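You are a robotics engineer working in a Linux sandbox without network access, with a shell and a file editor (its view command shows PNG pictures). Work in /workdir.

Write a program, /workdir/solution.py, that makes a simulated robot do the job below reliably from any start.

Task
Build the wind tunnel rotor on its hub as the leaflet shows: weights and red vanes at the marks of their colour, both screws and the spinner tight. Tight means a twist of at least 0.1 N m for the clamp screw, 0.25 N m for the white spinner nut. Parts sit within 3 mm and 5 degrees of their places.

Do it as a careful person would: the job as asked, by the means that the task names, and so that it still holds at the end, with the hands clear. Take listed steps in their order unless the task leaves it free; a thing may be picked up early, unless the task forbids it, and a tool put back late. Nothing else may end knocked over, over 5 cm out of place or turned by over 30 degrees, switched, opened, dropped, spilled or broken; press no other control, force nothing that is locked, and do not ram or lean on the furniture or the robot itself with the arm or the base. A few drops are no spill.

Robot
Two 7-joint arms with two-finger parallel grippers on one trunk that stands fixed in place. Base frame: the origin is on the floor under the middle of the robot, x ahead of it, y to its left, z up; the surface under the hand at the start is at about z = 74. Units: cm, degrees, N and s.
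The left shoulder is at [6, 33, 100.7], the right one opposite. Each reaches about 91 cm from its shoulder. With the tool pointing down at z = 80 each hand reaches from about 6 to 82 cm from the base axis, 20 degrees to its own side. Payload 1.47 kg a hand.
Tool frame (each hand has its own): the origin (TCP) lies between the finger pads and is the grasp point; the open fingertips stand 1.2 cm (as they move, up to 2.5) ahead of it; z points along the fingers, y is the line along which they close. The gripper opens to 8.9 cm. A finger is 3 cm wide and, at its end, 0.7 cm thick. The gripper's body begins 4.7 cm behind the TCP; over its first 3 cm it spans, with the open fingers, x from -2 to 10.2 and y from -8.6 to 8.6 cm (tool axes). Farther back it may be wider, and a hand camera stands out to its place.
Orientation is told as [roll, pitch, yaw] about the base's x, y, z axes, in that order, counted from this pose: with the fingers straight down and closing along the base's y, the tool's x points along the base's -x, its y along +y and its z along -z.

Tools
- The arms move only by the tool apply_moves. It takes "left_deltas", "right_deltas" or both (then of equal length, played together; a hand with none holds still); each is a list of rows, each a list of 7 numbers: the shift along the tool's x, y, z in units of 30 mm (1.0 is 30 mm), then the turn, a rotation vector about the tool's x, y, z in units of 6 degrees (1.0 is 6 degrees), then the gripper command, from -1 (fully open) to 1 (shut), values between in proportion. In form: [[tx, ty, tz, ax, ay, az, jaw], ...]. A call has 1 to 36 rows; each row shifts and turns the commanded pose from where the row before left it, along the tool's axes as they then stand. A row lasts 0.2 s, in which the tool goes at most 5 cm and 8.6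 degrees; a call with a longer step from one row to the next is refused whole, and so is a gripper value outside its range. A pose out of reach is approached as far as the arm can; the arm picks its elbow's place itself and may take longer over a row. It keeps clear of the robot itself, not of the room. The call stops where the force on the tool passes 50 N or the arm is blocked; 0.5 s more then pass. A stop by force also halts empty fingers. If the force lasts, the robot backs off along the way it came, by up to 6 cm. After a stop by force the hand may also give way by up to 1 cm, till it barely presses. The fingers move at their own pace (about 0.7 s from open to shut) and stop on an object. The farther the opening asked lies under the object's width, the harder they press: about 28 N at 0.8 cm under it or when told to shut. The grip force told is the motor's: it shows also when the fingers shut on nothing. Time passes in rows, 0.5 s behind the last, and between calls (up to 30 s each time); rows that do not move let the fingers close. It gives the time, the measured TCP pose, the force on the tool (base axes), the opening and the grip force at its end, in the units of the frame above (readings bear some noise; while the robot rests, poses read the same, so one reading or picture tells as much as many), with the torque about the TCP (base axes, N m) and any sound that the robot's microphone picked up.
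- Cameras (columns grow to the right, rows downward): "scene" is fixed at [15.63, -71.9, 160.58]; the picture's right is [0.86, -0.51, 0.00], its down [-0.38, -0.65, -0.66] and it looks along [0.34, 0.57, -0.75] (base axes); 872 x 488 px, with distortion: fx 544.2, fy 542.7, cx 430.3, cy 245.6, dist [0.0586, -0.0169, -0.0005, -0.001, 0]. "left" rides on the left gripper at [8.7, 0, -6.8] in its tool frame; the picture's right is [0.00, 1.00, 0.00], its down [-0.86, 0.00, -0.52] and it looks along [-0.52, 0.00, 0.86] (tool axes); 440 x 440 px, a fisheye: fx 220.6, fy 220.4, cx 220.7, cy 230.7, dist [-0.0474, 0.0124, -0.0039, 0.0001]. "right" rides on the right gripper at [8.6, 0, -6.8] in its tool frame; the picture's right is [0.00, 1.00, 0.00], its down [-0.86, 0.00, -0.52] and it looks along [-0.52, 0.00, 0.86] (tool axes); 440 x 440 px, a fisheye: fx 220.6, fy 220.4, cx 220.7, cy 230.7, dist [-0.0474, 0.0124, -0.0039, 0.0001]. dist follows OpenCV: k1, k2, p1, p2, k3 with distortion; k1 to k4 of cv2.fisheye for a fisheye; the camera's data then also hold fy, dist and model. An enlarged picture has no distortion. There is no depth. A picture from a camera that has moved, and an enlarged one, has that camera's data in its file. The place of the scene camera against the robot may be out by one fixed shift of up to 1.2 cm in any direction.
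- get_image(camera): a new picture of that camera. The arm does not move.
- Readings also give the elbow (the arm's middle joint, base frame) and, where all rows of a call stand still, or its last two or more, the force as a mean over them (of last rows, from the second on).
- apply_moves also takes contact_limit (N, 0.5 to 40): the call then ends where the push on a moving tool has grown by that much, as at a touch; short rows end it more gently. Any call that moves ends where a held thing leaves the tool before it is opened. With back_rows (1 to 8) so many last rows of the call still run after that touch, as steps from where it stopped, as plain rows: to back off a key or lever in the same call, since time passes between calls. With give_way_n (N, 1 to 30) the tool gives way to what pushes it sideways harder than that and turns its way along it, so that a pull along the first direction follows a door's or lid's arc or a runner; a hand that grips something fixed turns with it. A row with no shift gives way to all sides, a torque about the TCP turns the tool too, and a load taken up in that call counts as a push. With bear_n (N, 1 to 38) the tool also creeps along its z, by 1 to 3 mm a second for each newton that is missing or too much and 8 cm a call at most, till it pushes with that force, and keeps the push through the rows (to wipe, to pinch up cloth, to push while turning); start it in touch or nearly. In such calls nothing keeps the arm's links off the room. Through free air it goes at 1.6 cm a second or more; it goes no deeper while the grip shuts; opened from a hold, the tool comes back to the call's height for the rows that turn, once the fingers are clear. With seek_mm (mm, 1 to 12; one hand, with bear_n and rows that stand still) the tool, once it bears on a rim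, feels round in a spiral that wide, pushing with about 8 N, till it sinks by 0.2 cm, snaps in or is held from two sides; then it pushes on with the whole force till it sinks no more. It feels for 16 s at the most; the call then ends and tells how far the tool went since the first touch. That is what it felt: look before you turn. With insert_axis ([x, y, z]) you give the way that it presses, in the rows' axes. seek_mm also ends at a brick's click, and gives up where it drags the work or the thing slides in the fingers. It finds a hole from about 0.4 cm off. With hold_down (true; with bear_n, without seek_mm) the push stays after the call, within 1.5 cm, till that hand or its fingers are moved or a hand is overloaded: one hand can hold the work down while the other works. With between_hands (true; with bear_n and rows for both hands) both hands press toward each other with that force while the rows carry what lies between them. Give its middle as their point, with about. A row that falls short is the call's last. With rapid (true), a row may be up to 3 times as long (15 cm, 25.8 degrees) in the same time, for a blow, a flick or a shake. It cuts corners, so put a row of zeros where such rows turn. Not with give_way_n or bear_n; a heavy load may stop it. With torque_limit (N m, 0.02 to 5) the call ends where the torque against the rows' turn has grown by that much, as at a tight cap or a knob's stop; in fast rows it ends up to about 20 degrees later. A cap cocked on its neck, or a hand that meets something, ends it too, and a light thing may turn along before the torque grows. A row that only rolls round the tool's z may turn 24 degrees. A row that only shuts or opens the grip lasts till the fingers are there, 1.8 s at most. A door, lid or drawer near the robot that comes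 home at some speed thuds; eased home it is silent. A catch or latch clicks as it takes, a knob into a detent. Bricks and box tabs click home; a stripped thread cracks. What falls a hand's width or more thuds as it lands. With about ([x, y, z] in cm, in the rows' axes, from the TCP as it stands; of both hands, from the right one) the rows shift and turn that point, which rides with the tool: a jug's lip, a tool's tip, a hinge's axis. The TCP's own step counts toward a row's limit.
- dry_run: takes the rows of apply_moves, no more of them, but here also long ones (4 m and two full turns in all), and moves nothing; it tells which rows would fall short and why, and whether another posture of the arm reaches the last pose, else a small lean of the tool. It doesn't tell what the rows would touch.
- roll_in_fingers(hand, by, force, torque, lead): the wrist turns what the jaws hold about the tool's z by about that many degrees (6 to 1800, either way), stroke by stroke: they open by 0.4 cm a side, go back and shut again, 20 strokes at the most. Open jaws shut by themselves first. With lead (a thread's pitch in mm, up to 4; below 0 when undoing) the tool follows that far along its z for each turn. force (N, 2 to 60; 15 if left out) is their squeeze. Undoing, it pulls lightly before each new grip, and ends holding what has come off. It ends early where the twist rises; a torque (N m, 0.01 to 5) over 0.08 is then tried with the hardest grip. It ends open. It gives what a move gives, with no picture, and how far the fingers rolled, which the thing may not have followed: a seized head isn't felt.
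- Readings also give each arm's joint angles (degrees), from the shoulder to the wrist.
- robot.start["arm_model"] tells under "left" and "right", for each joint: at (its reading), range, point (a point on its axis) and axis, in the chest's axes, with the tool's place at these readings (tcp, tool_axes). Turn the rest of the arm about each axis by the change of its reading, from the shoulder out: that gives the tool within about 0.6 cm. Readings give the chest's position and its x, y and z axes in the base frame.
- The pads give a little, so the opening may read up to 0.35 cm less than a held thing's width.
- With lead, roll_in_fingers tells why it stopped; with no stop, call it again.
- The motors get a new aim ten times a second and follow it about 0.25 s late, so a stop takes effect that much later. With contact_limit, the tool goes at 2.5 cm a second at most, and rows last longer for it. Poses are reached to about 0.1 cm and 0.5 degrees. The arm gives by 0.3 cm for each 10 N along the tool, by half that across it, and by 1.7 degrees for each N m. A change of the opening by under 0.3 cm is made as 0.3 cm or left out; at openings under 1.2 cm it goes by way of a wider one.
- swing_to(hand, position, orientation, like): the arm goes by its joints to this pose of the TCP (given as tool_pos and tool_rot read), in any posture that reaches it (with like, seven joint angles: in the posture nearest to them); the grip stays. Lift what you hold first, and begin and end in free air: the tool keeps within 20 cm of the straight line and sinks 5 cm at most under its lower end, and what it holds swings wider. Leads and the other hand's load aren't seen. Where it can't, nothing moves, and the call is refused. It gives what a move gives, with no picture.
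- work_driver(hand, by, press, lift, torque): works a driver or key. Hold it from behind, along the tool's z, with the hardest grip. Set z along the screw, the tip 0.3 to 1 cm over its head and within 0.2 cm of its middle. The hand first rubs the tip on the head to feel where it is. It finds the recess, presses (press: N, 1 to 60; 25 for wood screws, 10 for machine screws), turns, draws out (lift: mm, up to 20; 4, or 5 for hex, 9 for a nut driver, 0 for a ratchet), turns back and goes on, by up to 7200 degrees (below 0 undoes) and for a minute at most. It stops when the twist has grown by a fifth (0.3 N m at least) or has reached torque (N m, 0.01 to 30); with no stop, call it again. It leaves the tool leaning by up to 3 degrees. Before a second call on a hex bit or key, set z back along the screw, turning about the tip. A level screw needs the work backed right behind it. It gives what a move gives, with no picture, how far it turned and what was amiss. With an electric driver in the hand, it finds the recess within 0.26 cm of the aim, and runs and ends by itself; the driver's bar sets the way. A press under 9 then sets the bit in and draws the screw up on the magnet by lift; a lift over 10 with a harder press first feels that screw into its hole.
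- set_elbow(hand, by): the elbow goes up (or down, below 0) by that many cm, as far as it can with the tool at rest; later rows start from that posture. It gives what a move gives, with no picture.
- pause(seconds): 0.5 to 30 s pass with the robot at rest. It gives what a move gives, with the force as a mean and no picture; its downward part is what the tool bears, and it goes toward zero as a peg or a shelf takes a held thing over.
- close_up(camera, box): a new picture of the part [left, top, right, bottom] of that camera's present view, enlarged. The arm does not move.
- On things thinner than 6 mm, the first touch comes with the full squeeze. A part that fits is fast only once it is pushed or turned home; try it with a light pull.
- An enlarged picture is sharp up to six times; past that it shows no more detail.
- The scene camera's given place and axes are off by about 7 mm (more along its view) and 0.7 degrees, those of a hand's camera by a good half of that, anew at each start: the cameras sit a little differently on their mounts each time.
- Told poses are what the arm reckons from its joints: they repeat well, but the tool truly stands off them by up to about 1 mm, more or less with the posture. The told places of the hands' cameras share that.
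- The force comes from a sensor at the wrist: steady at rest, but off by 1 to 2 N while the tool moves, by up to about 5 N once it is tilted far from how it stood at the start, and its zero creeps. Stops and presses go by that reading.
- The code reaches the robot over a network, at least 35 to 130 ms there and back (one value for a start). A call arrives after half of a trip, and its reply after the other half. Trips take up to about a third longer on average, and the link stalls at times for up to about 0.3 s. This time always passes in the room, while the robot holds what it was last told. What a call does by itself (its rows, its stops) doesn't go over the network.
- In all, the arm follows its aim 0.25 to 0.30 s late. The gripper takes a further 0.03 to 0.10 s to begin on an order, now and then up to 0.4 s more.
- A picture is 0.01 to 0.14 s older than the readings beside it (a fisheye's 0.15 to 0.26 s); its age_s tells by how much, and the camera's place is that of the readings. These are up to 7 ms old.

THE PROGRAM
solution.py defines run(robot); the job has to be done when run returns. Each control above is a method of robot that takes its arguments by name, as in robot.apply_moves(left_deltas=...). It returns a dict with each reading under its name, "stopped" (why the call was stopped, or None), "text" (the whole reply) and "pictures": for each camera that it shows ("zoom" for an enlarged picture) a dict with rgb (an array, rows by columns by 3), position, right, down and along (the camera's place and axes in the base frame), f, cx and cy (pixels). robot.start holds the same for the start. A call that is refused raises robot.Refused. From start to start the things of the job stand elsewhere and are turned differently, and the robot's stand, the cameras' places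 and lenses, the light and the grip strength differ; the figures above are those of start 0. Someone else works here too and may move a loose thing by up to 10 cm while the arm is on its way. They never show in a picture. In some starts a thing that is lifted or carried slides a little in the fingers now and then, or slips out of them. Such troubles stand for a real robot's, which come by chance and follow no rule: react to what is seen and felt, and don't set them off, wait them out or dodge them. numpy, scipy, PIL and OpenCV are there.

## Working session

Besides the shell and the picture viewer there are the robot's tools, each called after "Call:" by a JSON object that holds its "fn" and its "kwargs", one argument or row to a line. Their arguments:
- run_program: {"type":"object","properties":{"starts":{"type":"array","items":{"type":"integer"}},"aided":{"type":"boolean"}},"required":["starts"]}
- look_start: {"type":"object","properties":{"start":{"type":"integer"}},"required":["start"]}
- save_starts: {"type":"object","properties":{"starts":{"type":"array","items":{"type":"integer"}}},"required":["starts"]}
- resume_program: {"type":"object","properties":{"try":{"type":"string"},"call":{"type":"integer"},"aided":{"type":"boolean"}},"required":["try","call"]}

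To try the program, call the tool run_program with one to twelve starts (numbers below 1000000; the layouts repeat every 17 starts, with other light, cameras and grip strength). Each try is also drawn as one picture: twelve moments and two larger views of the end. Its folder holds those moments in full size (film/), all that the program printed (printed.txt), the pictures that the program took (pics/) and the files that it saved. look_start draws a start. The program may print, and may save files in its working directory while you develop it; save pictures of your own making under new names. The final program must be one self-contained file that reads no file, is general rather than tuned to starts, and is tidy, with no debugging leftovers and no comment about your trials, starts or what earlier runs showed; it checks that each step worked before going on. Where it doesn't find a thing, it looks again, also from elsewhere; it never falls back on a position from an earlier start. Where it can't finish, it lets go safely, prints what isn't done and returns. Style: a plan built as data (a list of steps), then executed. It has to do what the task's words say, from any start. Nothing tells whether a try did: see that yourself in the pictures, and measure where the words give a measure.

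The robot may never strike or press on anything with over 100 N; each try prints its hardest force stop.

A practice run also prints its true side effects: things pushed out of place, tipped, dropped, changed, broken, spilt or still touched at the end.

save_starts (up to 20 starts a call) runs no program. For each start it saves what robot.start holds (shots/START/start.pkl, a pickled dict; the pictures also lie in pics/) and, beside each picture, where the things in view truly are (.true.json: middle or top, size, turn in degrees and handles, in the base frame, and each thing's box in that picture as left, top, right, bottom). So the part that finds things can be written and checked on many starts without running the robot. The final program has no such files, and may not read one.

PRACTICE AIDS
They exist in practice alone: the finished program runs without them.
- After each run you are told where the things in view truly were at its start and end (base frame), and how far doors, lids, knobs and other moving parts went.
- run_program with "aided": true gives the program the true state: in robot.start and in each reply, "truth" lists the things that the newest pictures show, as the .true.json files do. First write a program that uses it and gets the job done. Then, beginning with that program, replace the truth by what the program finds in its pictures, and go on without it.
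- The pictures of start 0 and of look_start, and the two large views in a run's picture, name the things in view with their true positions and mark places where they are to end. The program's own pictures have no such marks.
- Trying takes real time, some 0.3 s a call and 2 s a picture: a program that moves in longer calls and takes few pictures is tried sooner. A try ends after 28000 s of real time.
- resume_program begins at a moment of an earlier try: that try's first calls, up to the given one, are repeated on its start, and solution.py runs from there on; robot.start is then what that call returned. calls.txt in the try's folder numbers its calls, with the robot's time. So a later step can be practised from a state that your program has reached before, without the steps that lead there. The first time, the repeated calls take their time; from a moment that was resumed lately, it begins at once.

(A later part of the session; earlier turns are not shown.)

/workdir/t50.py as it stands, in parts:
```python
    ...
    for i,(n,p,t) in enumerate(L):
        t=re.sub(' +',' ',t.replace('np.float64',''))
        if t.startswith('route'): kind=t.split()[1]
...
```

View /workdir/v/a.png

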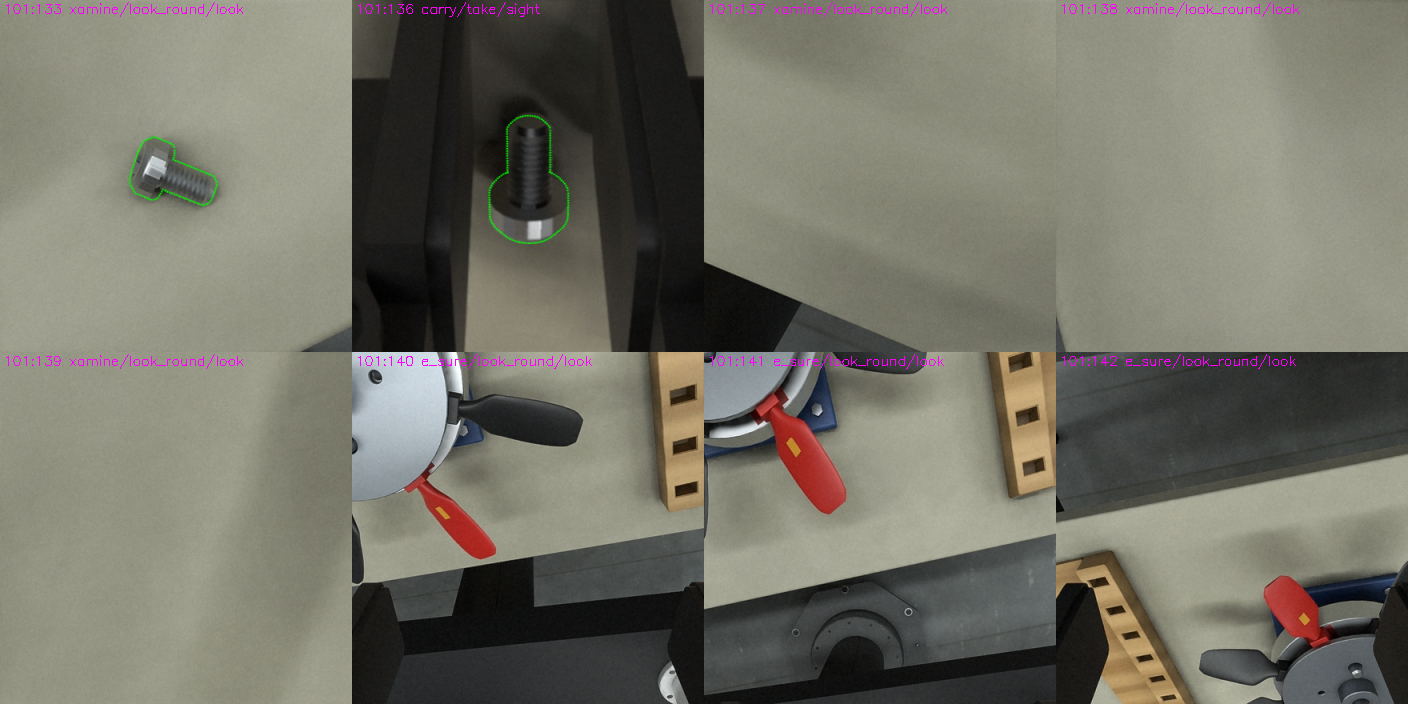

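```bash
cd /workdir && cat src/55_routes.py src/45_grips.py
```

```text
# ------------------------------------------------------------------ routes

HOVER = 7.5         # from how far back a hand looks at what it is about to take
RELEASE = 0.6       # how far the fingers open to let go
MIDDLE = (44, 0)    # a spot that both arms reach with ease

# A stance is an arm with its grip on a thing that is at the pose where. A route is a list of
# legs, each a pair of stances of one arm; between two legs the thing is handed over.
Stance = namedtuple("Stance", "cost arm grip where")


class Planner(Workplace):
    """Works out by which arms and grips a thing gets to its place."""

    def __init__(self, robot):
        super().__init__(robot)
        self.failures = Counter()       # how often each (arm, grip) has failed in the present step

    def stance(self, arm, thing, where, grip, limit=np.inf):
        """The best of the like ways to hold a thing at this pose, if one costs less than the limit."""
        things, best, taking = self.obstacles(thing), None, where is thing.where
        points = hand(round(grip.width + (grip.play if taking else min(grip.play, RELEASE)), 1)).skin
        at_work = thing.kind is DRIVER and gap(where, self.hub)[0] < 8
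        likes, headroom = (ROUND, 3.5) if at_work else (thing.kind.alike, HOVER)
        bearing = arm.bearing(put(where, thing.kind.middle))

        def awkwardness(same):
            tool = same @ grip.tool
            return (grip.cost + 1.5 * self.failures[arm, grip] + tilt_of(tool, -EZ) / 40
                    + abs(wrap(heading(tool[:3, 1]) - bearing - 90)) / 250)
        for same in sorted((where @ like for like in likes), key=awkwardness):
            tool, cost = same @ grip.tool, awkwardness(same)
            if cost >= limit or tilt_of(tool, -EZ) > 95 or not arm.chain.may_reach(tool):
                continue
            way_in = [tool @ shift(z=-d) for d in (0.15, 1.5, 3, 5, HOVER)]
            if clearance(things, points, way_in, 0.2, 0.15, BENCH - 0.05) < 0.15:
                continue
            eye, tips = put(tool, arm.camera[:3, 3] - HOVER * EZ), put(tool, [(0, 0, 1.5)])
            cost += 1.5 * any(t.hides(tips, eye)[0] for t in things)
            cost += 3 * (0.8 - clearance(things, points, [tool @ shift(z=-d) for d in (0, 3)], 0.8, floor=0))
            poses = [tool] + [moved(tool, headroom * up) for up in (-tool[:3, 2], EZ)]
            room = self.elbow_room(arm, poses, 5) if cost < limit else -1
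            if room > 0.5:
                q = arm.posture(tool)
                cost += (max(abs(q[6]) - 130, 0) / 30 + max(abs(q[3] - 90) - 60, 0) / 20
                         + (5 - room) * (0.3 if abs(q[5]) > 20 else 1.0))
                if cost < limit:
                    best, limit = Stance(cost, arm, grip, same), cost
        return best

    def stances(self, thing, where, grips):
        """All the ways to hold a thing at this pose, the best first."""
        found = (self.stance(arm, thing, where, grip) for arm in self.arms for grip in grips)
        return sorted(filter(None, found), key=lambda s: s.cost)

    def is_handy(self, thing, *more):
        """Whether there is an easy way to take this thing up, even with more things about."""
        self.things += more
        fitted = [t for t in self.obstacles(thing) if t.fitted or t in more]
        handy = clearance(fitted, thing.kind.skin, [moved(thing.where, d * EZ) for d in range(3, 12)]) > 0.5 and any(
            self.stance(arm, thing, thing.where, grip, 3.5)
            for grip in sum(GRIPS[thing.kind], []) if grip.cost <= 1 for arm in self.arms)
        self.things = [t for t in self.things if t not in more]
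        return handy

    def neighbours(self, thing, within):
        """The loose parts within this distance of a thing, the nearest first."""
        near = {t: clearance([t], thing.kind.skin, [thing.where], within, floor=0)
                for t in self.obstacles(thing) if SPARE_GRIPS.get(t.kind) and not t.fitted}
        return [t for t in sorted(near, key=near.get) if near[t] < within]

    def route(self, thing, seat):
        """The best way to get a thing from where it lies to its seat, or None."""
        fitting, others = GRIPS[thing.kind]
        best, limit = None, np.inf
        for grip, arm in itertools.product(sorted(fitting, key=lambda g: g.cost), self.arms):
            start = self.stance(arm, thing, thing.where, grip, limit - grip.cost)
            end = start and self.stance(arm, thing, seat, grip, limit - start.cost)
            if end:
                best, limit = [(start, end)], start.cost + end.cost
        return best or self.relay(thing, self.stances(thing, thing.where, others), seat, fitting)

    def relay(self, thing, starts, seat, grips):
        """A route from one of these stances on which the thing changes hands once or twice, or None."""
        pairs = itertools.product(starts, self.stances(thing, seat, grips) if starts else [])
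        for start, end in sorted(pairs, key=lambda p: p[0].cost + p[1].cost + 5 * (p[0].arm is p[1].arm)):
            helper = self.other(start.arm)
            if end.arm is helper:
                meeting = self.meeting(thing, start.arm, start.grip, end.grip)
                if meeting:
                    return [(start, meeting[0]), (meeting[1], end)]
                continue
            for grip in sorted(GRIPS[thing.kind][1], key=lambda g: g.cost + 1.5 * self.failures[helper, g]):
                back = pairings(thing.kind, start.grip, grip) and self.meeting(thing, helper, grip, end.grip)
                forth = back and self.meeting(thing, start.arm, start.grip, grip)
                if forth:
                    return [(start, forth[0]), (forth[1], back[0]), (back[1], end)]
        return None

    def meeting(self, thing, giver, held, wanted):
        """The stances of both arms in which one can take a thing from the other, or None."""
        taker, things = self.other(giver), self.obstacles(thing)

        def is_clear(stance):
            tools = [stance.where @ stance.grip.tool @ shift(z=-d) for d in (0, HOVER)]
            points = hand(round(stance.grip.width + stance.grip.play, 1)).skin
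            return clearance(things, points, tools, 2.5, 2.5) >= 2.5 and self.elbow_room(stance.arm, tools, 3) >= 3
        for like in pairings(thing.kind, held, wanted):
            a, b = held.tool[:3, 2], (like @ wanted.tool)[:3, 2]
            up, left = -unit(a + b), unit(b - a) * giver.side
            level = pose(r=np.array([np.cross(left, up), left, up])) @ pose(-put(held.tool, (0, 0, 2)))
            for height, place, lean, yaw in itertools.product(
                    (9, 14, 22), self.free_places(thing, MIDDLE, 4.0, 3), (0, 20), (0, -25, 25)):
                where = pose(place + height * EZ) @ turn(z=yaw) @ turn(y=-lean) @ level
                both = Stance(0, giver, held, where), Stance(0, taker, wanted, where @ like)
                if clearance(things, thing.kind.skin, [where], 2.5) >= 2.5 and all(map(is_clear, both)):
                    return both
        return None

    def free_places(self, thing, near, room, most, apart=8.0):
        """Places on the bare bench with so much room round them, those near this point first."""
        survey = self.survey
        bare = cv2.morphologyEx(survey.bare, cv2.MORPH_CLOSE, np.ones((45, 45))) & survey.bench
        for other in self.obstacles(thing):
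            cv2.fillConvexPoly(bare, cv2.convexHull(survey.cells(other.corners)), 0)
        rows, columns = np.nonzero(cv2.distanceTransform(bare, cv2.DIST_L2, 5)[::4, ::4] * survey.CELL > room)
        spots, places = np.c_[survey.low + 4 * survey.CELL * np.c_[columns, rows], np.full(len(rows), BENCH)], []
        while len(spots) and len(places) < most:
            places.append(spots[np.linalg.norm(spots[:, :2] - near, axis=1).argmin()])
            spots = spots[np.linalg.norm(spots - places[-1], axis=1) > apart]
        return places

    def resting_poses(self, thing, near):
        """For one free place after the other, clear of where the blades will be: how a thing could rest there."""
        kind, hub = thing.kind, self.hub[:3, 3]
        rest = max(kind.rests, key=lambda r: r[2, :3] @ thing.where[2, :3])
        if kind.round and tilt_of(thing.where) > 45:
            rest = kind.rests[-1]
        turned = [turn(z=yaw) @ rest for yaw in range(0, 360, 360 if tilt_of(rest) < 1 else 45)]
        return [[moved(r, (place - put(r, kind.middle)) * (1, 1, 0)) for r in turned]
                for place in self.free_places(thing, near, kind.radius + 2.5, 30, 6.0)
                if norm((place - hub)[:2]) > SWEEP + kind.radius + 2]

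    def lay_downs(self, thing, arm, grip, near):
        """The stances in which an arm with this grip can set a thing down."""
        for poses in self.resting_poses(thing, near):
            found = (self.stance(arm, thing, where, grip) for where in poses)
            yield from sorted(filter(None, found), key=lambda s: s.cost)[:2]

    def plain_way_down(self, arm):
        """Where a load that sits askew ends up if the fingers, pointing down, take it to the bench at a free place."""
        for place in self.free_places(arm.load, (50, 20 * arm.side), arm.load.kind.radius + 3, 20):
            tool = upright(place, arm.bearing(place) + 180)
            tools = [moved(tool, (d - clearance([], arm.skin, [tool])) * EZ) for d in (0, 4, HOVER)]
            if clearance(self.obstacles(), arm.skin, tools, floor=0) >= 1 and self.elbow_room(arm, tools) >= 1:
                return tools[0] @ inv(arm.grip.tool)
        raise Trouble(f"there is no free place for the {arm.load.kind.name}")

    def routes_aside(self, thing):
        """Routes to free places on the bench: by one hand, or else by both."""
        for start in self.stances(thing, thing.where, sum(GRIPS[thing.kind], SPARE_GRIPS[thing.kind]))[:4]:
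            for end in itertools.islice(self.lay_downs(thing, start.arm, start.grip, MIDDLE), 24):
                yield [(start, end)]
        yield from filter(None, (self.route(thing, poses[0]) for poses in self.resting_poses(thing, MIDDLE)[:4]))

    def detour(self, thing, seat=None):
        """A route to a handy place on the bench, one with a route to the seat if that is given, or None."""
        for route in self.routes_aside(thing):
            was, thing.where = thing.where, route[-1][1].where
            onward = self.is_handy(thing, Thing(ROTOR, self.hub)) and (seat is None or self.route(thing, seat))
            thing.where = was
            if onward:
                return route
        return None


@functools.lru_cache(maxsize=None)
def pairings(kind, held, wanted):
    """The like turns of a thing at which a second hand has room beside the one that holds it."""
    taking = hand(round(wanted.width + wanted.play, 1)).skin
    giving = [Thing(hand(round(held.width + extra, 1)), held.tool) for extra in (0, RELEASE)]
    likes = [like for like in (ROUND[::6] if kind.round else kind.alike) if clearance(
        giving, taking, [like @ wanted.tool @ shift(z=-d) for d in (0, 3, HOVER)], floor=-np.inf) > 0.1]
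    return sorted(likes, key=lambda like: round(abs((like @ wanted.tool)[:3, 1] @ held.tool[:3, 1]), 1))


# ------------------------------------------------------------------- grips

PAD = 1.55      # half a finger's width
SQUARE = (0, 90, 180, 270)
UPRIGHT, SLANTED, STEEP = (0,), (-20, 20, -40, 40), (-50, 50, -64, 64)


@dataclass(eq=False)
class Grip:
    tool: np.ndarray    # the tool's pose in the part's frame
    width: float        # what the fingers close on
    play: float         # how much wider they come down
    cost: float         # how much less this grip is liked than the best
    loose: bool = False     # whether the part may turn as the fingers close


def pinch(tips, along, closing, width, play=1.0, cost=0.0, pitches=(0,), senses=(1, -1)):
    """The grips, either way round, with the fingertips at this point.

    A pitched grip has the lower corner of each fingertip at the same depth.
    """
    grips = []
    for sense, pitch in itertools.product(senses, pitches):
        y, z = sense * unit(closing), unit(along)
        corner = PAD * np.sign(pitch)
        tool = (pose(tips, np.column_stack([np.cross(y, z), y, z])) @ shift(x=-corner * (1 - abs(pitch) / 45))
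                @ turn(y=pitch) @ shift(corner, 0, -tip_of(width)))
        grips.append(Grip(tool, width, play, cost + abs(pitch) / 10))
    return grips


def from_above(height, width, play, spins=(0,), pitches=(0, -20, 20, -40, 40), aside=0.0):
    """Grips down to this height, with the part so far from the middle of the pads."""
    return [grip for spin in spins for off in {aside, -aside}
            for grip in pinch(height * EZ + ray(spin + 90, off), -EZ, ray(spin), width, play, 0, pitches, (1,))]


def from_the_side(edge, beyond, width, roll=0):
    """Grips on a lying round part that leave it free above this edge."""
    side = shift(z=edge) @ turn(y=roll)
    return pinch(put(side, (beyond, 0, -PAD)), side[:3, 0], EY, width, 1.0)


def vane_side_grips():
    """Grips on a vane that lies on either side: by its tenon, across its root and by its blade."""
    grips = []
    for side in (1, -1):
        for edge, roll in ((0.4, 55), (0.4, 35), (0.4, 15), (0.4, 0), (0.7, -15), (1.0, -15), (0.95, -30), (1.4, -45)):
            corner = shift(0, 0.25 * side, -edge) @ turn(x=side * roll)
            grips += pinch(put(corner, (0, 0, -PAD)), side * corner[:3, 1], EX, 1.8, 1.0, edge ** 2)
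        for depth, roll in ((0.15, 0), (0.3, -15)):
            root = shift(-0.1, depth * side, -1.8) @ turn(x=side * roll) @ shift(z=1.6)
            grips += pinch(root[:3, 3], side * root[:3, 1], root[:3, 2], 3.2, 1.2, 0.8 - roll / 8,
                           (0, -20, 20, -35, 35))
        for x in (5.5, 7.3, 9.0):
            cut = shift(x, 0, 0.7) @ turn(x=blade_twist(x))
            grips += pinch(cut[:3, 3], side * cut[:3, 1], cut[:3, 2], 0.5, 1.0, x / 5, (0, -25, 25))
    return grips


def screw_head_grips():
    """Grips on a screw's head. The slanted ones end parallel to fingers that hold its shank."""
    edge = shift(z=SHANK + 0.03) @ turn(x=15)
    slanted = [grip for y in (0, 0.9) for grip in pinch(put(edge, y * EY), -edge[:3, 2], EX, 1.08, 1.0, 2.0)]
    return from_above(SHANK - 0.1, 1.08, 1.0, pitches=UPRIGHT, aside=0.35) + slanted


def driver_side_grips():
    """Slanted grips on the top of the driver, and grips from the side that leave its top free."""
    low = [grip for a, (beyond, height, dip) in itertools.product(SQUARE, ((1.6, 13.5, 0), (1.0, 12.8, 30)))
           for grip in pinch(ray(a, beyond) + height * EZ, slant(a, -dip), ray(a + 90), 4.2, 1.8, 1 + dip / 30)]
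    return low + from_above(17.6, 4.2, 1.8, SQUARE, (-20, 20, -35, 35, -50, 50))


# The grips by which a part is fitted, and others by which it can be lifted or handed over.
WEIGHT_GRIPS = (from_above(1.9, 1.4, 1.2, aside=0.4), from_the_side(1.3, 0.5, 1.4))
VANE_GRIPS = (pinch(0.3 * EZ, -EZ, EY, 1.8, 0.9, 0, (0, -20, 20), (-1,))
              + pinch(0.3 * EZ, -EZ, EY, 1.8, 0.9, 0.7, (0, -20, 20), (1,)), vane_side_grips())
GRIPS = {
    BLUE_WEIGHT: WEIGHT_GRIPS,
    BRASS_WEIGHT: WEIGHT_GRIPS,
    DOWEL: (from_above(3.15, 1.2, 1.2), from_the_side(2.5, 0.42, 1.2)),
    RED_VANE: VANE_GRIPS,
    BLACK_VANE: VANE_GRIPS,
    CLAMP: (from_above(0.65, 3.8, 1.2, range(0, 180, 30)), []),
    CLAMP_SCREW: (screw_head_grips(),
                  from_the_side(SHANK - 0.3, 0.42, 0.58, 15) + from_the_side(SHANK + 1.4, 0.65, 1.08, 15)
                  + pinch((SHANK - 0.2) * EZ, EZ, EY, 0.58, 1.0, 2.0, SLANTED)),
    YELLOW: (from_above(0.35, 5.35, 1.4), []),
    GREEN: (from_above(0.3, 5.35, 1.4), []),
    NUT: (from_above(0.3, 5.35, 1.4, pitches=UPRIGHT),
          from_above(0.3, 5.35, 1.4, pitches=SLANTED)
          + from_the_side(2.2, 0.8, 5.35) + from_the_side(2.2, 0.8, 5.35, -16)),
    DRIVER: (from_above(16.4, 4.2, 1.8, SQUARE, UPRIGHT), driver_side_grips()),
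}


def loosely(frame, depth, width, play, spins=(0,)):
    """Loose grips at all slants, and upright ones with the part near either edge of the pads.

    They come along the frame's x to this depth, and close along its y or spun from it.
    """
    grips = []
    for spun in (frame @ turn(x=spin) for spin in spins):
        for aside, pitches in ((0, (0, *STEEP, 25, -25)), (-1.1, UPRIGHT), (1.1, UPRIGHT)):
            grips += pinch(put(spun, (depth, 0, aside)), *spun[:3, :2].T, width, play, 1.5 + abs(aside), pitches)
    return [replace(grip, loose=True) for grip in grips]


def vane_spare_grips():
    """Grips that meet a vane's faces askew: on its block from either end, across its root and on its blade."""
    grips = []
    for roll in (0, -20, 20):
        grips += loosely(shift(z=0.7) @ turn(x=roll) @ turn(y=90), 0.5, 1.8, 1.0 + abs(roll) / 30)
        grips += loosely(shift(z=0.4) @ turn(x=roll) @ turn(y=-90), 0.5, 1.8, 1.0 + abs(roll) / 30)
    for side in (1, -1):
        lying = turn(z=90 * side) @ turn(x=90)
        grips += loosely(shift(-0.1, 0, -0.2) @ turn(x=-15 * side) @ lying, 0.5, 3.2, 1.2)
        for x, roll in itertools.product((4.6, 7.6), (-45, -22, 22, 45)):
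            frame = shift(x, 0, 0.7) @ turn(x=blade_twist(x)) @ shift(y=-0.8 * side) @ turn(x=roll) @ lying
            grips += loosely(frame, 0.8, 0.5, 1.0 + abs(roll) / 30)
    return grips


# Further grips, good enough to move a part out of a tight spot.
SPARE_GRIPS = {
    **{kind: from_above(0.9, width, 1.2, pitches=STEEP) + loosely(shift(z=length / 2), 0.45, width, 1.0)
       + loosely(shift(z=length / 2), 0.45, length, 1.0, (90,))
       for kind, width, length in ((BLUE_WEIGHT, 1.4, 2.8), (BRASS_WEIGHT, 1.4, 2.8), (DOWEL, 1.2, 4.4))},
    **dict.fromkeys(VANES, vane_spare_grips()),
    **dict.fromkeys((YELLOW, GREEN, NUT), from_above(0.15, 5.35, 1.0, pitches=(0, -30, 30, *STEEP))),
    CLAMP: from_above(0.5, 3.8, 1.2, range(0, 180, 30), STEEP),
    CLAMP_SCREW: loosely(shift(z=1.0) @ turn(y=15), 0.5, 1.3, 1.2, range(0, 180, 30)),
    DRIVER: [],
}
```

```bash
cd /workdir && sed -n 1,135p src/40_find.py
```

```text
# ---------------------------------------------------------- finding things

class Survey:
    """Views of one area, laid over each other as seen from above."""

    CELL = 0.25

    def __init__(self, views, low, high, known=(), floor=BENCH):
        if not views:
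            raise Lost("no camera gets a view of the place")
        self.views, self.low, self.floor = views, np.array(low, float), floor
        self.size = tuple(int(n) for n in (np.array(high) - low) / self.CELL)
        self.weights = []
        for view in views:
            pixels = np.stack(np.meshgrid(*(np.arange(n) for n in view.size)), -1)
            steep = np.maximum(-view.rays(pixels)[..., 2], 0) ** 8
            self.weights.append(steep.astype(np.float32))
        self.cover(known)
        self.bare = self.bench = np.ones(self.size[::-1], np.uint8)

    def find_bench(self):
        """Marks where the bench is, and where it is bare."""
        other, seen = self.plan("not bench", BENCH)
        bare = cv2.morphologyEx(np.uint8((other < 0.3) * seen), cv2.MORPH_OPEN, np.ones((5, 5)))
        count, labels, stats, _ = cv2.connectedComponentsWithStats(bare)
        if count < 2:
            raise Lost("the bench is not to be seen")
        self.bare = np.uint8(labels == 1 + np.argmax(stats[1:, cv2.CC_STAT_AREA]))
        top = cv2.fillConvexPoly(0 * bare, cv2.convexHull(cv2.findNonZero(self.bare)), 1)
        self.bench = cv2.erode(top, np.ones((7, 7)))
        return self

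    def rule_out(self, place, radius):
        """Notes that the bench is not free round this place."""
        cv2.circle(self.bench, self.cells(place).tolist(), int(radius / self.CELL), 0, -1)

    def cover(self, things):
        """Leaves out what the fingers and these things hide; of wooden things, only their holes."""
        pieces = [piece for thing in things if thing.kind not in (TRAY_KIND, RACK_KIND) for piece in thing.pieces]
        for thing in (t for t in things if t.kind in LEDGES):
            pieces += placed(thing.where @ shift(z=LEDGES[thing.kind] + 0.1), SPOTS[thing.kind])
        pieces = [piece for piece in pieces if piece[:, 2].max() > self.floor + 0.05]
        for view, weight in zip(self.views, self.weights):
            weight[cv2.dilate(silhouette(view, pieces + view.fingers), np.ones((5, 5), np.uint8)) > 0] = 0

    def plan(self, colour, z):
        """How much each cell at this height has the colour, and whether it was seen."""
        total, weights = 0.0, 1e-9
        cells = np.array([[self.CELL, 0, self.low[0]], [0, self.CELL, self.low[1]], [0, 0, z], [0, 0, 1]])
        for view, weight in zip(self.views, self.weights):
            lens = np.array([[view.f[0], 0, view.centre[0]], [0, view.f[1], view.centre[1]], [0, 0, 1]])
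            weight = weight * (1 - 0.99 * channel(view, "glare")) if colour == "yellow" else weight
            both = cv2.warpPerspective(cv2.merge([channel(view, colour) * weight, weight]),
                                       lens @ inv(view.pose)[:3] @ cells, self.size,
                                       flags=cv2.INTER_LINEAR | cv2.WARP_INVERSE_MAP)
            total, weights = total + both[..., 0], weights + both[..., 1]
        return total / weights, (weights > 1e-3).astype(np.float32)

    def point(self, column, row, z=BENCH):
        return np.array([*(self.low + self.CELL * np.array([column, row])), z])

    def cells(self, points):
        return np.round((np.asarray(points)[..., :2] - self.low) / self.CELL).astype(np.int32)

    def peaks(self, plan, z, apart):
        """The high values of a plan and their places, the highest first."""
        plan = plan.copy()
        while True:
            row, column = np.unravel_index(plan.argmax(), plan.shape)
            yield float(plan[row, column]), self.point(column, row, z)
            cv2.circle(plan, (int(column), int(row)), int(apart / self.CELL), 0, -1)

    def stencil(self, pieces, radius):
        n = int(radius / self.CELL)
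        mask = np.zeros((2 * n + 1, 2 * n + 1), np.uint8)
        for piece in pieces:
            corners = piece[:, :2] / self.CELL + n
            cv2.fillConvexPoly(mask, np.round(corners[hull_of(corners)] * 16).astype(np.int32), 1, shift=4)
        return mask

    def matches(self, kind, rest, most, least=0.2):
        """The places where a thing that lies this way may be: (score, pose), the best first."""
        mark = kind.marked(rest)
        middle = middle_of(mark)
        reach = np.linalg.norm((np.vstack(mark) - middle)[:, :2], axis=1).max()
        colour, seen = self.plan(kind.colour, middle[2])
        around = colour = colour + 0.3 * (1 - seen)
        if kind.colour == "metal" and self.floor == BENCH:
            # Shadows look like metal too, but have no bare bench round them.
            around = np.maximum(colour, 1.5 * self.plan("clutter", middle[2])[0] + 1 - seen)
        rim = cv2.getStructuringElement(cv2.MORPH_ELLIPSE, (2 * int(2.5 + reach / 4) + 1,) * 2)
        circular = kind is CLAMP or kind.round and tilt_of(rest) < 1
        yaws = np.arange(0, 360, 360 if circular else min(30, round(45 / reach)))
        best, best_yaw = np.zeros_like(colour), np.zeros_like(colour)
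        for yaw in yaws:
            inside = self.stencil(placed(turn(z=yaw) @ pose(-middle), mark), reach + 2.5)
            band = cv2.dilate(inside, rim) - inside
            score = cv2.filter2D(colour, -1, inside / inside.sum()) - cv2.filter2D(around, -1, band / band.sum())
            best_yaw[score > best] = yaw
            best = np.maximum(best, score)
        peaks = itertools.islice(self.peaks(best * self.bench, middle[2], 1.2 + 0.3 * reach), most)
        return [(score, pose(place) @ turn(z=best_yaw.T[tuple(self.cells(place))]) @ pose(-middle) @ rest)
                for score, place in peaks if score > least]


def spot_hub(survey):
    """The best match for the hub's coloured marks: (score up to 1, pose)."""
    top = BENCH + HUB_HEIGHT
    red, vivid, white = (survey.plan(colour, top)[0] for colour in ("red", "vivid", "white"))
    face = survey.stencil([HUB_BODY], 9).astype(np.float32)
    best = (0.0, None)
    for yaw in range(-90, 90, 5):
        score = cv2.filter2D(white, -1, face / face.sum())
        for plan, (shape, _) in zip((vivid, red), HUB_MARKS):
            marks = survey.stencil(placed(turn(z=yaw), shape), 9)
            score *= np.maximum(cv2.filter2D(plan, -1, (1.2 * marks - 0.2 * face) / marks.sum()), 0)
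        score, place = next(survey.peaks(score, top, 1))
        if score > best[0]:
            best = (score, pose(place) @ turn(z=yaw))
    return best


def best_views(views, point, most=3):
    """The views that show this point best."""
    def merit(view):
        off = np.abs(view.project(point) / view.size - 0.5).max()
        return unit(view.eye - point)[2] - 2 * max(off - 0.3, 0)
    return sorted((v for v in views if v.shows(v.project(point), 5)), key=merit, reverse=True)[:most]


def presence(views, colour, pieces):
    """How much of this colour the views show where these pieces are."""
    shares = [cv2.mean(channel(view, colour), silhouette(view, pieces))[0]
```

```bash
cd /workdir && for s in 92 97 100; do echo "== $s"; grep -n "TROUBLE" runs/041_start$s/log.txt; done; grep -h "insert screw" runs/041_*/log.txt | cut -c1-120 | sed 's/np.float64//g'
```

```text
== 92
719:[661 1437s r1598 p138] TROUBLE fit screw 1 the screw slipped out of the right hand
== 97
206:[223 432s r518 p60] TROUBLE fit brass weight 2 the brass weight slipped out of the right hand
523:[490 995s r1085 p103] TROUBLE fit black vane 3 the yellow ring slipped out of the left hand
893:[790 1666s r1843 p144] TROUBLE fit screw 2 the right arm met something on its way
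== 100
809:[716 1541s r1697 p140] TROUBLE start the spinner on its thread the spinner slipped out of the right hand
835:[741 1585s r1732 p148] TROUBLE start the spinner on its thread the spinner slipped out of the right hand
[597 1247s r1387 p117] insert screw 0.07 [-0.5  0.2  0.1] [-0.02  0.01]
[610 1275s r1418 p120] insert screw 0.03 [0.2 0.7 0.4] [0.04 0.  ]
[735 1547s r1702 p159] insert screw 0.08 [-0.3 -0.4 -0.4] [ 0.   -0.04]
[646 1365s r1458 p132] insert screw 0.04 [-0.6 -1.1  1.1] [-0.06  0.03]
[660 1394s r1490 p135] insert screw 0.04 [ 0.  -0.9  1. ] [0.02 0.02]
[668 1455s r1533 p139] insert screw -0.01 [-0.3  0.2  0.1] [0.01 0.08]
[684 1487s r1564 p142] insert screw 0.04 [-0.1  0.1  0.2] [-0.02  0.07]
[651 1423s r1581 p138] insert screw 0.17 [ 0.1  0.  -0.3] [ 0.06 -0.02]
[655 1429s r1588 p138] insert screw 0.18 [-0.3  0.2 -0.3] [ 0.05 -0.03]
[686 1503s r1656 p144] insert screw -0.01 [ 0.6 -0.3 -0.2] [ 0.06 -0.  ]
[683 1518s r1672 p139] insert screw 0.07 [ 0.7 -0.8  0.2] [ 0.08 -0.05]
[696 1546s r1701 p142] insert screw 0.01 [ 1.2  0.  -0.4] [ 0.04 -0.  ]
[572 1230s r1365 p120] insert screw 0.02 [-0.6  0.7  0.9] [-0.01  0.06]
[588 1259s r1401 p123] insert screw 0.06 [-1.   0.2  0.3] [-0.03  0.06]
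[653 1412s r1580 p131] insert screw -0.01 [-0.3  0.6  0.2] [-0.04  0.06]
[657 1417s r1588 p131] insert screw 0.58 [-0.7  0.1  0.1] [ 0.12 -0.04]
[660 1422s r1594 p131] insert screw 0.55 [-0.6 -0.1  0.2] [0.12 0.1 ]
[663 1428s r1602 p131] insert screw -0.02 [ 0.2 -0.4  0. ] [-0.02  0.1 ]
[681 1464s r1636 p134] insert screw 0.01 [ 0.  -0.1 -2.4] [-0.08  0.01]
[685 1470s r1642 p134] insert screw 0.61 [0.2 0.1 0.9] [0.1  0.01]
[688 1475s r1649 p134] insert screw 0.66 [ 0.2 -0.1  0.8] [0.1  0.09]
[691 1481s r1656 p134] insert screw 0.07 [ 0.2 -0.8  0.6] [-0.09  0.09]
[695 1488s r1664 p134] insert screw -0.02 [ 1.8 -0.5  0.4] [-0.07  0.08]
[546 1177s r1244 p108] insert screw -0.12 [ 0.6 -0.1  0.5] [0.01 0.11]
[562 1218s r1290 p111] insert screw -0.10 [ 1.2 -0.1  0.6] [0.09 0.06]
[636 1353s r1465 p133] insert screw -0.05 [ 2.4 -3.1  0. ] [ 0.08 -0.01]
[640 1360s r1473 p133] insert screw -0.05 [-0.5 -1.7  0. ] [0.13 0.  ]
[662 1415s r1530 p138] insert screw -0.38 [ 0.  -1.2  1.8] [0.07 0.  ]
[665 1421s r1538 p138] insert screw 0.06 [ 0.5 -1.4  0.8] [0.2 0. ]
[668 1427s r1545 p138] insert screw 0.01 [ 0.4 -1.6  0.7] [0.05 0.12]
[671 1434s r1554 p138] insert screw -0.37 [ 0.7 -1.3  0.7] [-0.07  0.14]
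[674 1440s r1560 p138] insert screw -0.30 [ 0.4 -1.3  0.6] [-0.17 -0.02]
[678 1448s r1569 p138] insert screw -0.09 [ 0.5 -1.2  0.6] [-0.06 -0.13]
[681 1454s r1576 p138] insert screw 0.07 [ 0.4 -1.3  1.2] [ 0.12 -0.12]
[684 1460s r1582 p138] insert screw 0.07 [ 0.4 -1.4  1.1] [0.27 0.15]
[687 1466s r1589 p138] insert screw 0.05 [ 0.3 -1.6  0.9] [0.   0.32]
[690 1472s r1596 p138] insert screw -0.03 [ 0.5 -1.1  1. ] [-0.28  0.11]
[693 1478s r1605 p138] insert screw -0.36 [ 0.5 -1.5  1.1] [-0.26 -0.11]
[696 1484s r1614 p138] insert screw 0.03 [ 0.6 -1.5  1.2] [-0.01 -0.34]
[699 1490s r1621 p138] insert screw 0.03 [ 0.3 -1.4  1.2] [ 0.27 -0.13]
[711 1516s r1650 p141] insert screw 0.06 [ 0.2 -1.5  1.1] [-0.01  0.02]
[714 1522s r1658 p141] insert screw 0.07 [ 0.2 -1.2  1.3] [0.16 0.05]
[717 1528s r1664 p141] insert screw 0.06 [ 0.2 -1.3  1.4] [0.12 0.11]
[720 1534s r1670 p141] insert screw 0.08 [ 0.2 -1.3  1. ] [-0.08  0.15]
[723 1540s r1677 p141] insert screw -0.06 [ 0.3 -1.3  0.9] [-0.22 -0.09]
[726 1546s r1683 p141] insert screw 0.05 [ 0.1 -1.2  0.9] [-0.09 -0.11]
[729 1552s r1690 p141] insert screw 0.05 [ 0.3 -1.2  0.9] [ 0.15 -0.12]
[732 1558s r1696 p141] insert screw 0.05 [ 0.5 -1.   1.2] [0.25 0.1 ]
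[737 1566s r1714 p141] insert screw 0.07 [ 0.2 -1.2  1.1] [0.02 0.31]
[740 1572s r1721 p141] insert screw 0.06 [ 0.4 -1.2  1.2] [-0.19  0.18]
[743 1578s r1729 p141] insert screw -0.33 [ 0.6 -1.1  0.8] [-0.32 -0.2 ]
[749 1588s r1738 p141] insert screw 0.06 [ 0.5 -1.3  1.4] [ 0.02 -0.23]
[752 1593s r1744 p141] insert screw 0.04 [ 0.5 -1.3  1.6] [ 0.27 -0.2 ]
[764 1620s r1772 p144] insert screw 0.08 [ 0.1 -1.4  1.4] [ 0.02 -0.  ]
[767 1625s r1779 p144] insert screw 0.09 [ 0.3 -1.6  1.4] [0.15 0.03]
[770 1631s r1787 p144] insert screw 0.08 [ 0.3 -1.4  1.2] [0.03 0.17]
[773 1637s r1794 p144] insert screw 0.06 [ 0.2 -1.4  1.4] [-0.06  0.11]
[776 1644s r1801 p144] insert screw 0.08 [-0.1 -1.8  1.2] [-0.15  0.01]
[780 1651s r1809 p144] insert screw 0.06 [-0.2 -1.8  1. ] [-0.11 -0.13]
[783 1657s r1815 p144] insert screw -0.05 [ 0.1 -1.6  1.2] [ 0.12 -0.1 ]
[786 1661s r1825 p144] insert screw 0.69 [-0.1 -2.4  0.3] [0.27 0.08]
[816 1728s r1903 p150] insert screw -0.02 [-0.3 -0.5  0.6] [ 0.01 -0.01]
[822 1737s r1913 p150] insert screw 0.09 [-1.8 -2.1  0.6] [ 0.01 -0.03]
[826 1744s r1924 p150] insert screw 0.10 [-0.2 -1.6  1.1] [0.16 0.11]
[624 1380s r1477 p120] insert screw -0.10 [ 0.  -0.3  1.6] [-0.01 -0.12]
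[640 1422s r1520 p123] insert screw 0.10 [-0.4 -0.6  0.9] [-0.06 -0.02]
[645 1430s r1534 p123] insert screw 0.01 [-3.   0.1  1.8] [-0.05 -0.01]
[649 1416s r1500 p137] insert screw 0.02 [-0.6  0.1  0.2] [-0.03  0.02]
[668 1463s r1544 p142] insert screw -0.16 [-0.6  0.3  0.4] [-0.05 -0.01]
```

```bash
cd /workdir && cat src/30_arm.py | sed -n 60,257p
```

```text
            return np.vstack([hand(round(self.width, 1)).skin, carried(inv(self.grip.tool), self.load.kind.skin)])
        return np.vstack([hand(width).skin for width in {round(self.width, 1), round(self.opening, 1)}])

    @property
    def bulk(self):
        """The hand, its load and the forearm, as things that the other arm has to avoid."""
        return [Thing(hand(round(self.width, 1)), self.pose), Thing(FOREARM, self.chain.forearm(self.joints)),
                *([self.load] if self.load else [])]

    def bearing(self, point):
        return heading(np.asarray(point) - self.chain.shoulder)

    def posture(self, goal):
        """Joint angles for this pose if it is within easy reach, else None."""
        q = self.chain.solve(goal)
        return q if q is not None and abs(q[6]) < 160 else None

    def has_strayed(self):
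        """Whether the joints have drifted far from the posture that the plans count on."""
        q = self.chain.solve(self.aim)
        return q is not None and np.abs(q - self.joints).max() > 60

    # Moving.

    def follow(self, path, **options):
        """Plays a list of poses. Returns why it was stopped, or None."""
        jaw = float(np.clip(1 - 2 * self.opening / FULL_OPENING, -1, 1))
        for i in range(0, len(path), 36):
            part = path[i:i + 36]
            steps = [inv(a) @ b for a, b in zip([self.aim] + part, part)]
            rows = [[*map(float, step[:3, 3] / 3), *map(float, rotv(step) / 6), jaw] for step in steps]
            self.reading = self.robot.apply_moves(**{self.name + "_deltas": rows}, **options)
            stopped = self.reading["stopped"]
            self.aim = self.pose if stopped else part[-1]
            self.keep_track()
            if stopped:
                return stopped
        return None

    def keep_track(self):
        """Notes where the load is now, or that it is gone."""
        if self.load:
            self.load.where = self.pose @ inv(self.grip.tool)
            if self.width < 0.4 * self.grip.width:
                thing, self.load = self.load, None
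                thing.sure = False
                raise Trouble(f"the {thing.kind.name} slipped out of the {self.name} hand")

    def call(self, control, **arguments):
        """Runs one of the robot's own routines with this hand. Returns its report."""
        self.reading = getattr(self.robot, control)(hand=self.name, **arguments)
        self.aim = self.pose
        self.keep_track()
        return self.reading["text"]

    def go(self, path, within=0.3):
        """Moves through free air, and corrects the end till it is within so many cm."""
        goal, idle = path[-1], self.read("force")
        for _ in range(4):
            if self.follow(path + [goal]) or norm(self.read("force") - idle) > 10:
                self.relax()
                raise Trouble(f"the {self.name} arm met something on its way")
            far, angle = gap(self.pose, goal)
            self.aim = between(self.aim, self.pose, 1.0 if far > 0.2 or angle > 1 else 0.6)
            if far < within and angle < 0.4 + 4 * within:
                return
            path = line(self.aim, goal)
        if far > within + 0.3 or angle > 3:
            raise OutOfReach(f"the {self.name} arm fell {far:.1f} cm and {angle:.0f} degrees short")

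    def move(self, goal, step=3.0, within=0.3):
        self.go(line(self.aim, goal, step), within)

    def feel(self, goal, force=4.0, step=0.4, via=None):
        """Moves toward the goal till it touches something. Returns how far short it ended."""
        via = between(self.aim, goal, 0.1) if via is None else via
        way = unit(goal[:3, 3] - via[:3, 3])
        self.follow(line(self.aim, via, step) + line(via, goal, step) + [goal], contact_limit=force)
        return float((goal[:3, 3] - self.pose[:3, 3]) @ way)

    def sink(self, height, gently=False):
        """Goes straight down till it touches something. Returns how far above this height that was."""
        beyond, force, step = (0.3, 2.5, 0.1) if gently else (0.7, 4.0, 0.3)
        self.feel(moved(self.aim, (height - beyond - self.aim[2, 3]) * EZ), force, step)
        return self.pose[2, 3] - height

    def is_held(self):
        """Tries with a light pull whether the load is fast."""
        return self.feel(moved(self.aim, 0.8 * EZ), 6, 0.2) > 0.5

    def relax(self):
        """Ends a push: a move that is stopped at once takes the arm's aim back to where it stands."""
        self.follow([moved(self.aim, 0.4 * unit(self.read("force")))], contact_limit=1)
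        self.aim = self.pose

    def push(self, height, force):
        """Presses down till the tool is at this height or bears this force. Returns the height reached.

        The arm gives sideways under the load; that is made up for, so that the push stays straight.
        What sticks under the full force is rocked a little, as it may be cocked in its hole.
        """
        start, idle, sways = self.pose, self.read("force"), [0, 45]
        for _ in range(30):
            load = self.read("force") - idle
            stuck = load[2] > force - 2
            if self.pose[2, 3] < height or stuck and not sways:
                break
            step = (start - self.pose)[:3, 3] + 0.03 * load
            step[2] = -min(0.35, (force - load[2]) / 25)
            path = line(self.aim, moved(self.aim, step), 0.12)
            if stuck:
                first, end = sways.pop(), path[-1]
                path += through([end, *(moved(end, ray(first + a, 0.15)) for a in (0, 180, 90, 270)), end], 0.1)
            if self.follow(path):
                break
        reached = self.pose[2, 3]
        self.follow(line(self.aim, between(self.aim, self.pose, 0.85), 0.5))
        self.relax()
        return reached

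    def seek(self, radius):
        """Feels round for a hole under the load."""
        down = self.aim[:3, :3].T @ -EZ
        if not self.follow([self.aim] * 3, bear_n=8, seek_mm=10 * radius, insert_axis=down.tolist()):
            self.relax()

    def open(self, opening):
        self.opening = min(opening, FULL_OPENING)
        self.follow([self.aim] * 3)

    def glide(self, start, goal, step=3.0):
        """A straight path on which the wrist turns the way that its joints allow."""
        q0, q1 = self.joints, self.chain.solve(goal, margin=0)
        if q1 is None:
            return line(start, goal, step)
        e0, e1 = (rotv(inv(self.chain.forward(q)[0]) @ p) for q, p in ((q0, start), (q1, goal)))
        fine = [start]
        for s in np.linspace(0, 1, 13)[1:]:
            r = self.chain.forward(q0 + (q1 - q0) * s)[0][:3, :3] @ rotm(e0 + (e1 - e0) * s)
            fine += line(fine[-1], pose(start[:3, 3] * (1 - s) + goal[:3, 3] * s, r), 0.4)
        rows = [start]
        for here, after in zip(fine[1:], fine[2:]):
            far, angle = gap(rows[-1], after)
            if far > step or angle > 8.3:
                rows.append(here)
        return rows[1:] + [goal]

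    def swing(self, goal):
        """Goes by the joints, into the posture that the plans count on."""
        q = self.posture(goal)
        if np.abs(q - self.joints).max() > 15:
            angles = Rotation.from_matrix(goal[:3, :3] @ DOWN).as_euler("xyz", degrees=True)
            with contextlib.suppress(self.robot.Refused):
                self.call("swing_to", position=goal[:3, 3].tolist(), orientation=angles.tolist(), like=q.tolist())

    # Looking.

    def close_up(self, points, border=0.0):
        """An enlarged picture that holds these points and a border (cm) round them."""
        c = put(inv(self.pose @ self.camera), np.atleast_2d(points))
        depth = np.maximum(c[:, 2:], 1.0)
        low, high = ((c[:, :2] - border) / depth).min(0), ((c[:, :2] + border) / depth).max(0)
        part = self.box_for(np.clip((low + high) / 2, -1.1, 1.1), np.clip((high - low).max() / 2, 0.165, 1.2))
        view = View(self.robot.close_up(camera=self.name, box=part)["pictures"]["zoom"], self.fix)
        view.balance, view.tool = self.balance, view.told @ inv(self.mount)
        view.fingers = placed(view.tool, finger_pieces(self.width) + [PALM])
        return view

    def box_for(self, middle, half):
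        """The part of the fisheye picture whose enlargement is this square of the image plane."""
        lens, s, one = self.lens, np.linspace(-1, 1, 9), np.ones(9)

        def side(x, y):
            xy = middle + half * np.c_[x, y]
            r = np.maximum(np.linalg.norm(xy, axis=1, keepdims=True), 1e-9)
            bent = sum(k * np.arctan(r) ** (2 * i + 1) for i, k in enumerate([1, *lens["dist"]]))
            return xy * bent / r * (lens["f"], lens["fy"]) + (lens["cx"], lens["cy"])
        low = np.array([side(-one, s)[:, 0].max(), side(s, -one)[:, 1].max()])
        high = np.array([side(one, s)[:, 0].min(), side(s, one)[:, 1].min()])
        centre, last = (low + high) / 2, np.array(lens["rgb"].shape[1::-1]) - 1
        corners = np.clip([np.minimum(low, centre - 12), np.maximum(high, centre + 12)], 0, last)
        return [int(round(v)) for v in corners.ravel()]

    def viewpoints(self, target, toward, distance):
        """Tool poses that put the camera at this distance from the target, the likeliest first.

        toward is the wanted direction from the target to the camera.
        """
        bearing, choices = self.bearing(target), []
        leans = [(0, 0), *itertools.product((15, 30, 45), range(0, 360, 45))]
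        for (lean, aside), spin in itertools.product(leans, range(-135, 136, 15)):
            r = rotm(ray(bearing + aside - 90, lean)) @ rotm((0, 0, bearing + 180 + spin)) @ DOWN
            for sight in (12, 22, 32):
                look = rotm((0, -sight, 0)) @ EZ
                miss = math.degrees(math.acos(np.clip(-(r @ look) @ unit(toward), -1, 1)))
                cost = miss + 0.4 * lean - 4 * (r[:, 0] @ self.aim[:3, 0])
                choices.append((cost, pose(target - r @ (self.camera[:3, 3] + look * distance), r)))
        return [where for _, where in sorted(choices, key=lambda c: c[0])]
```

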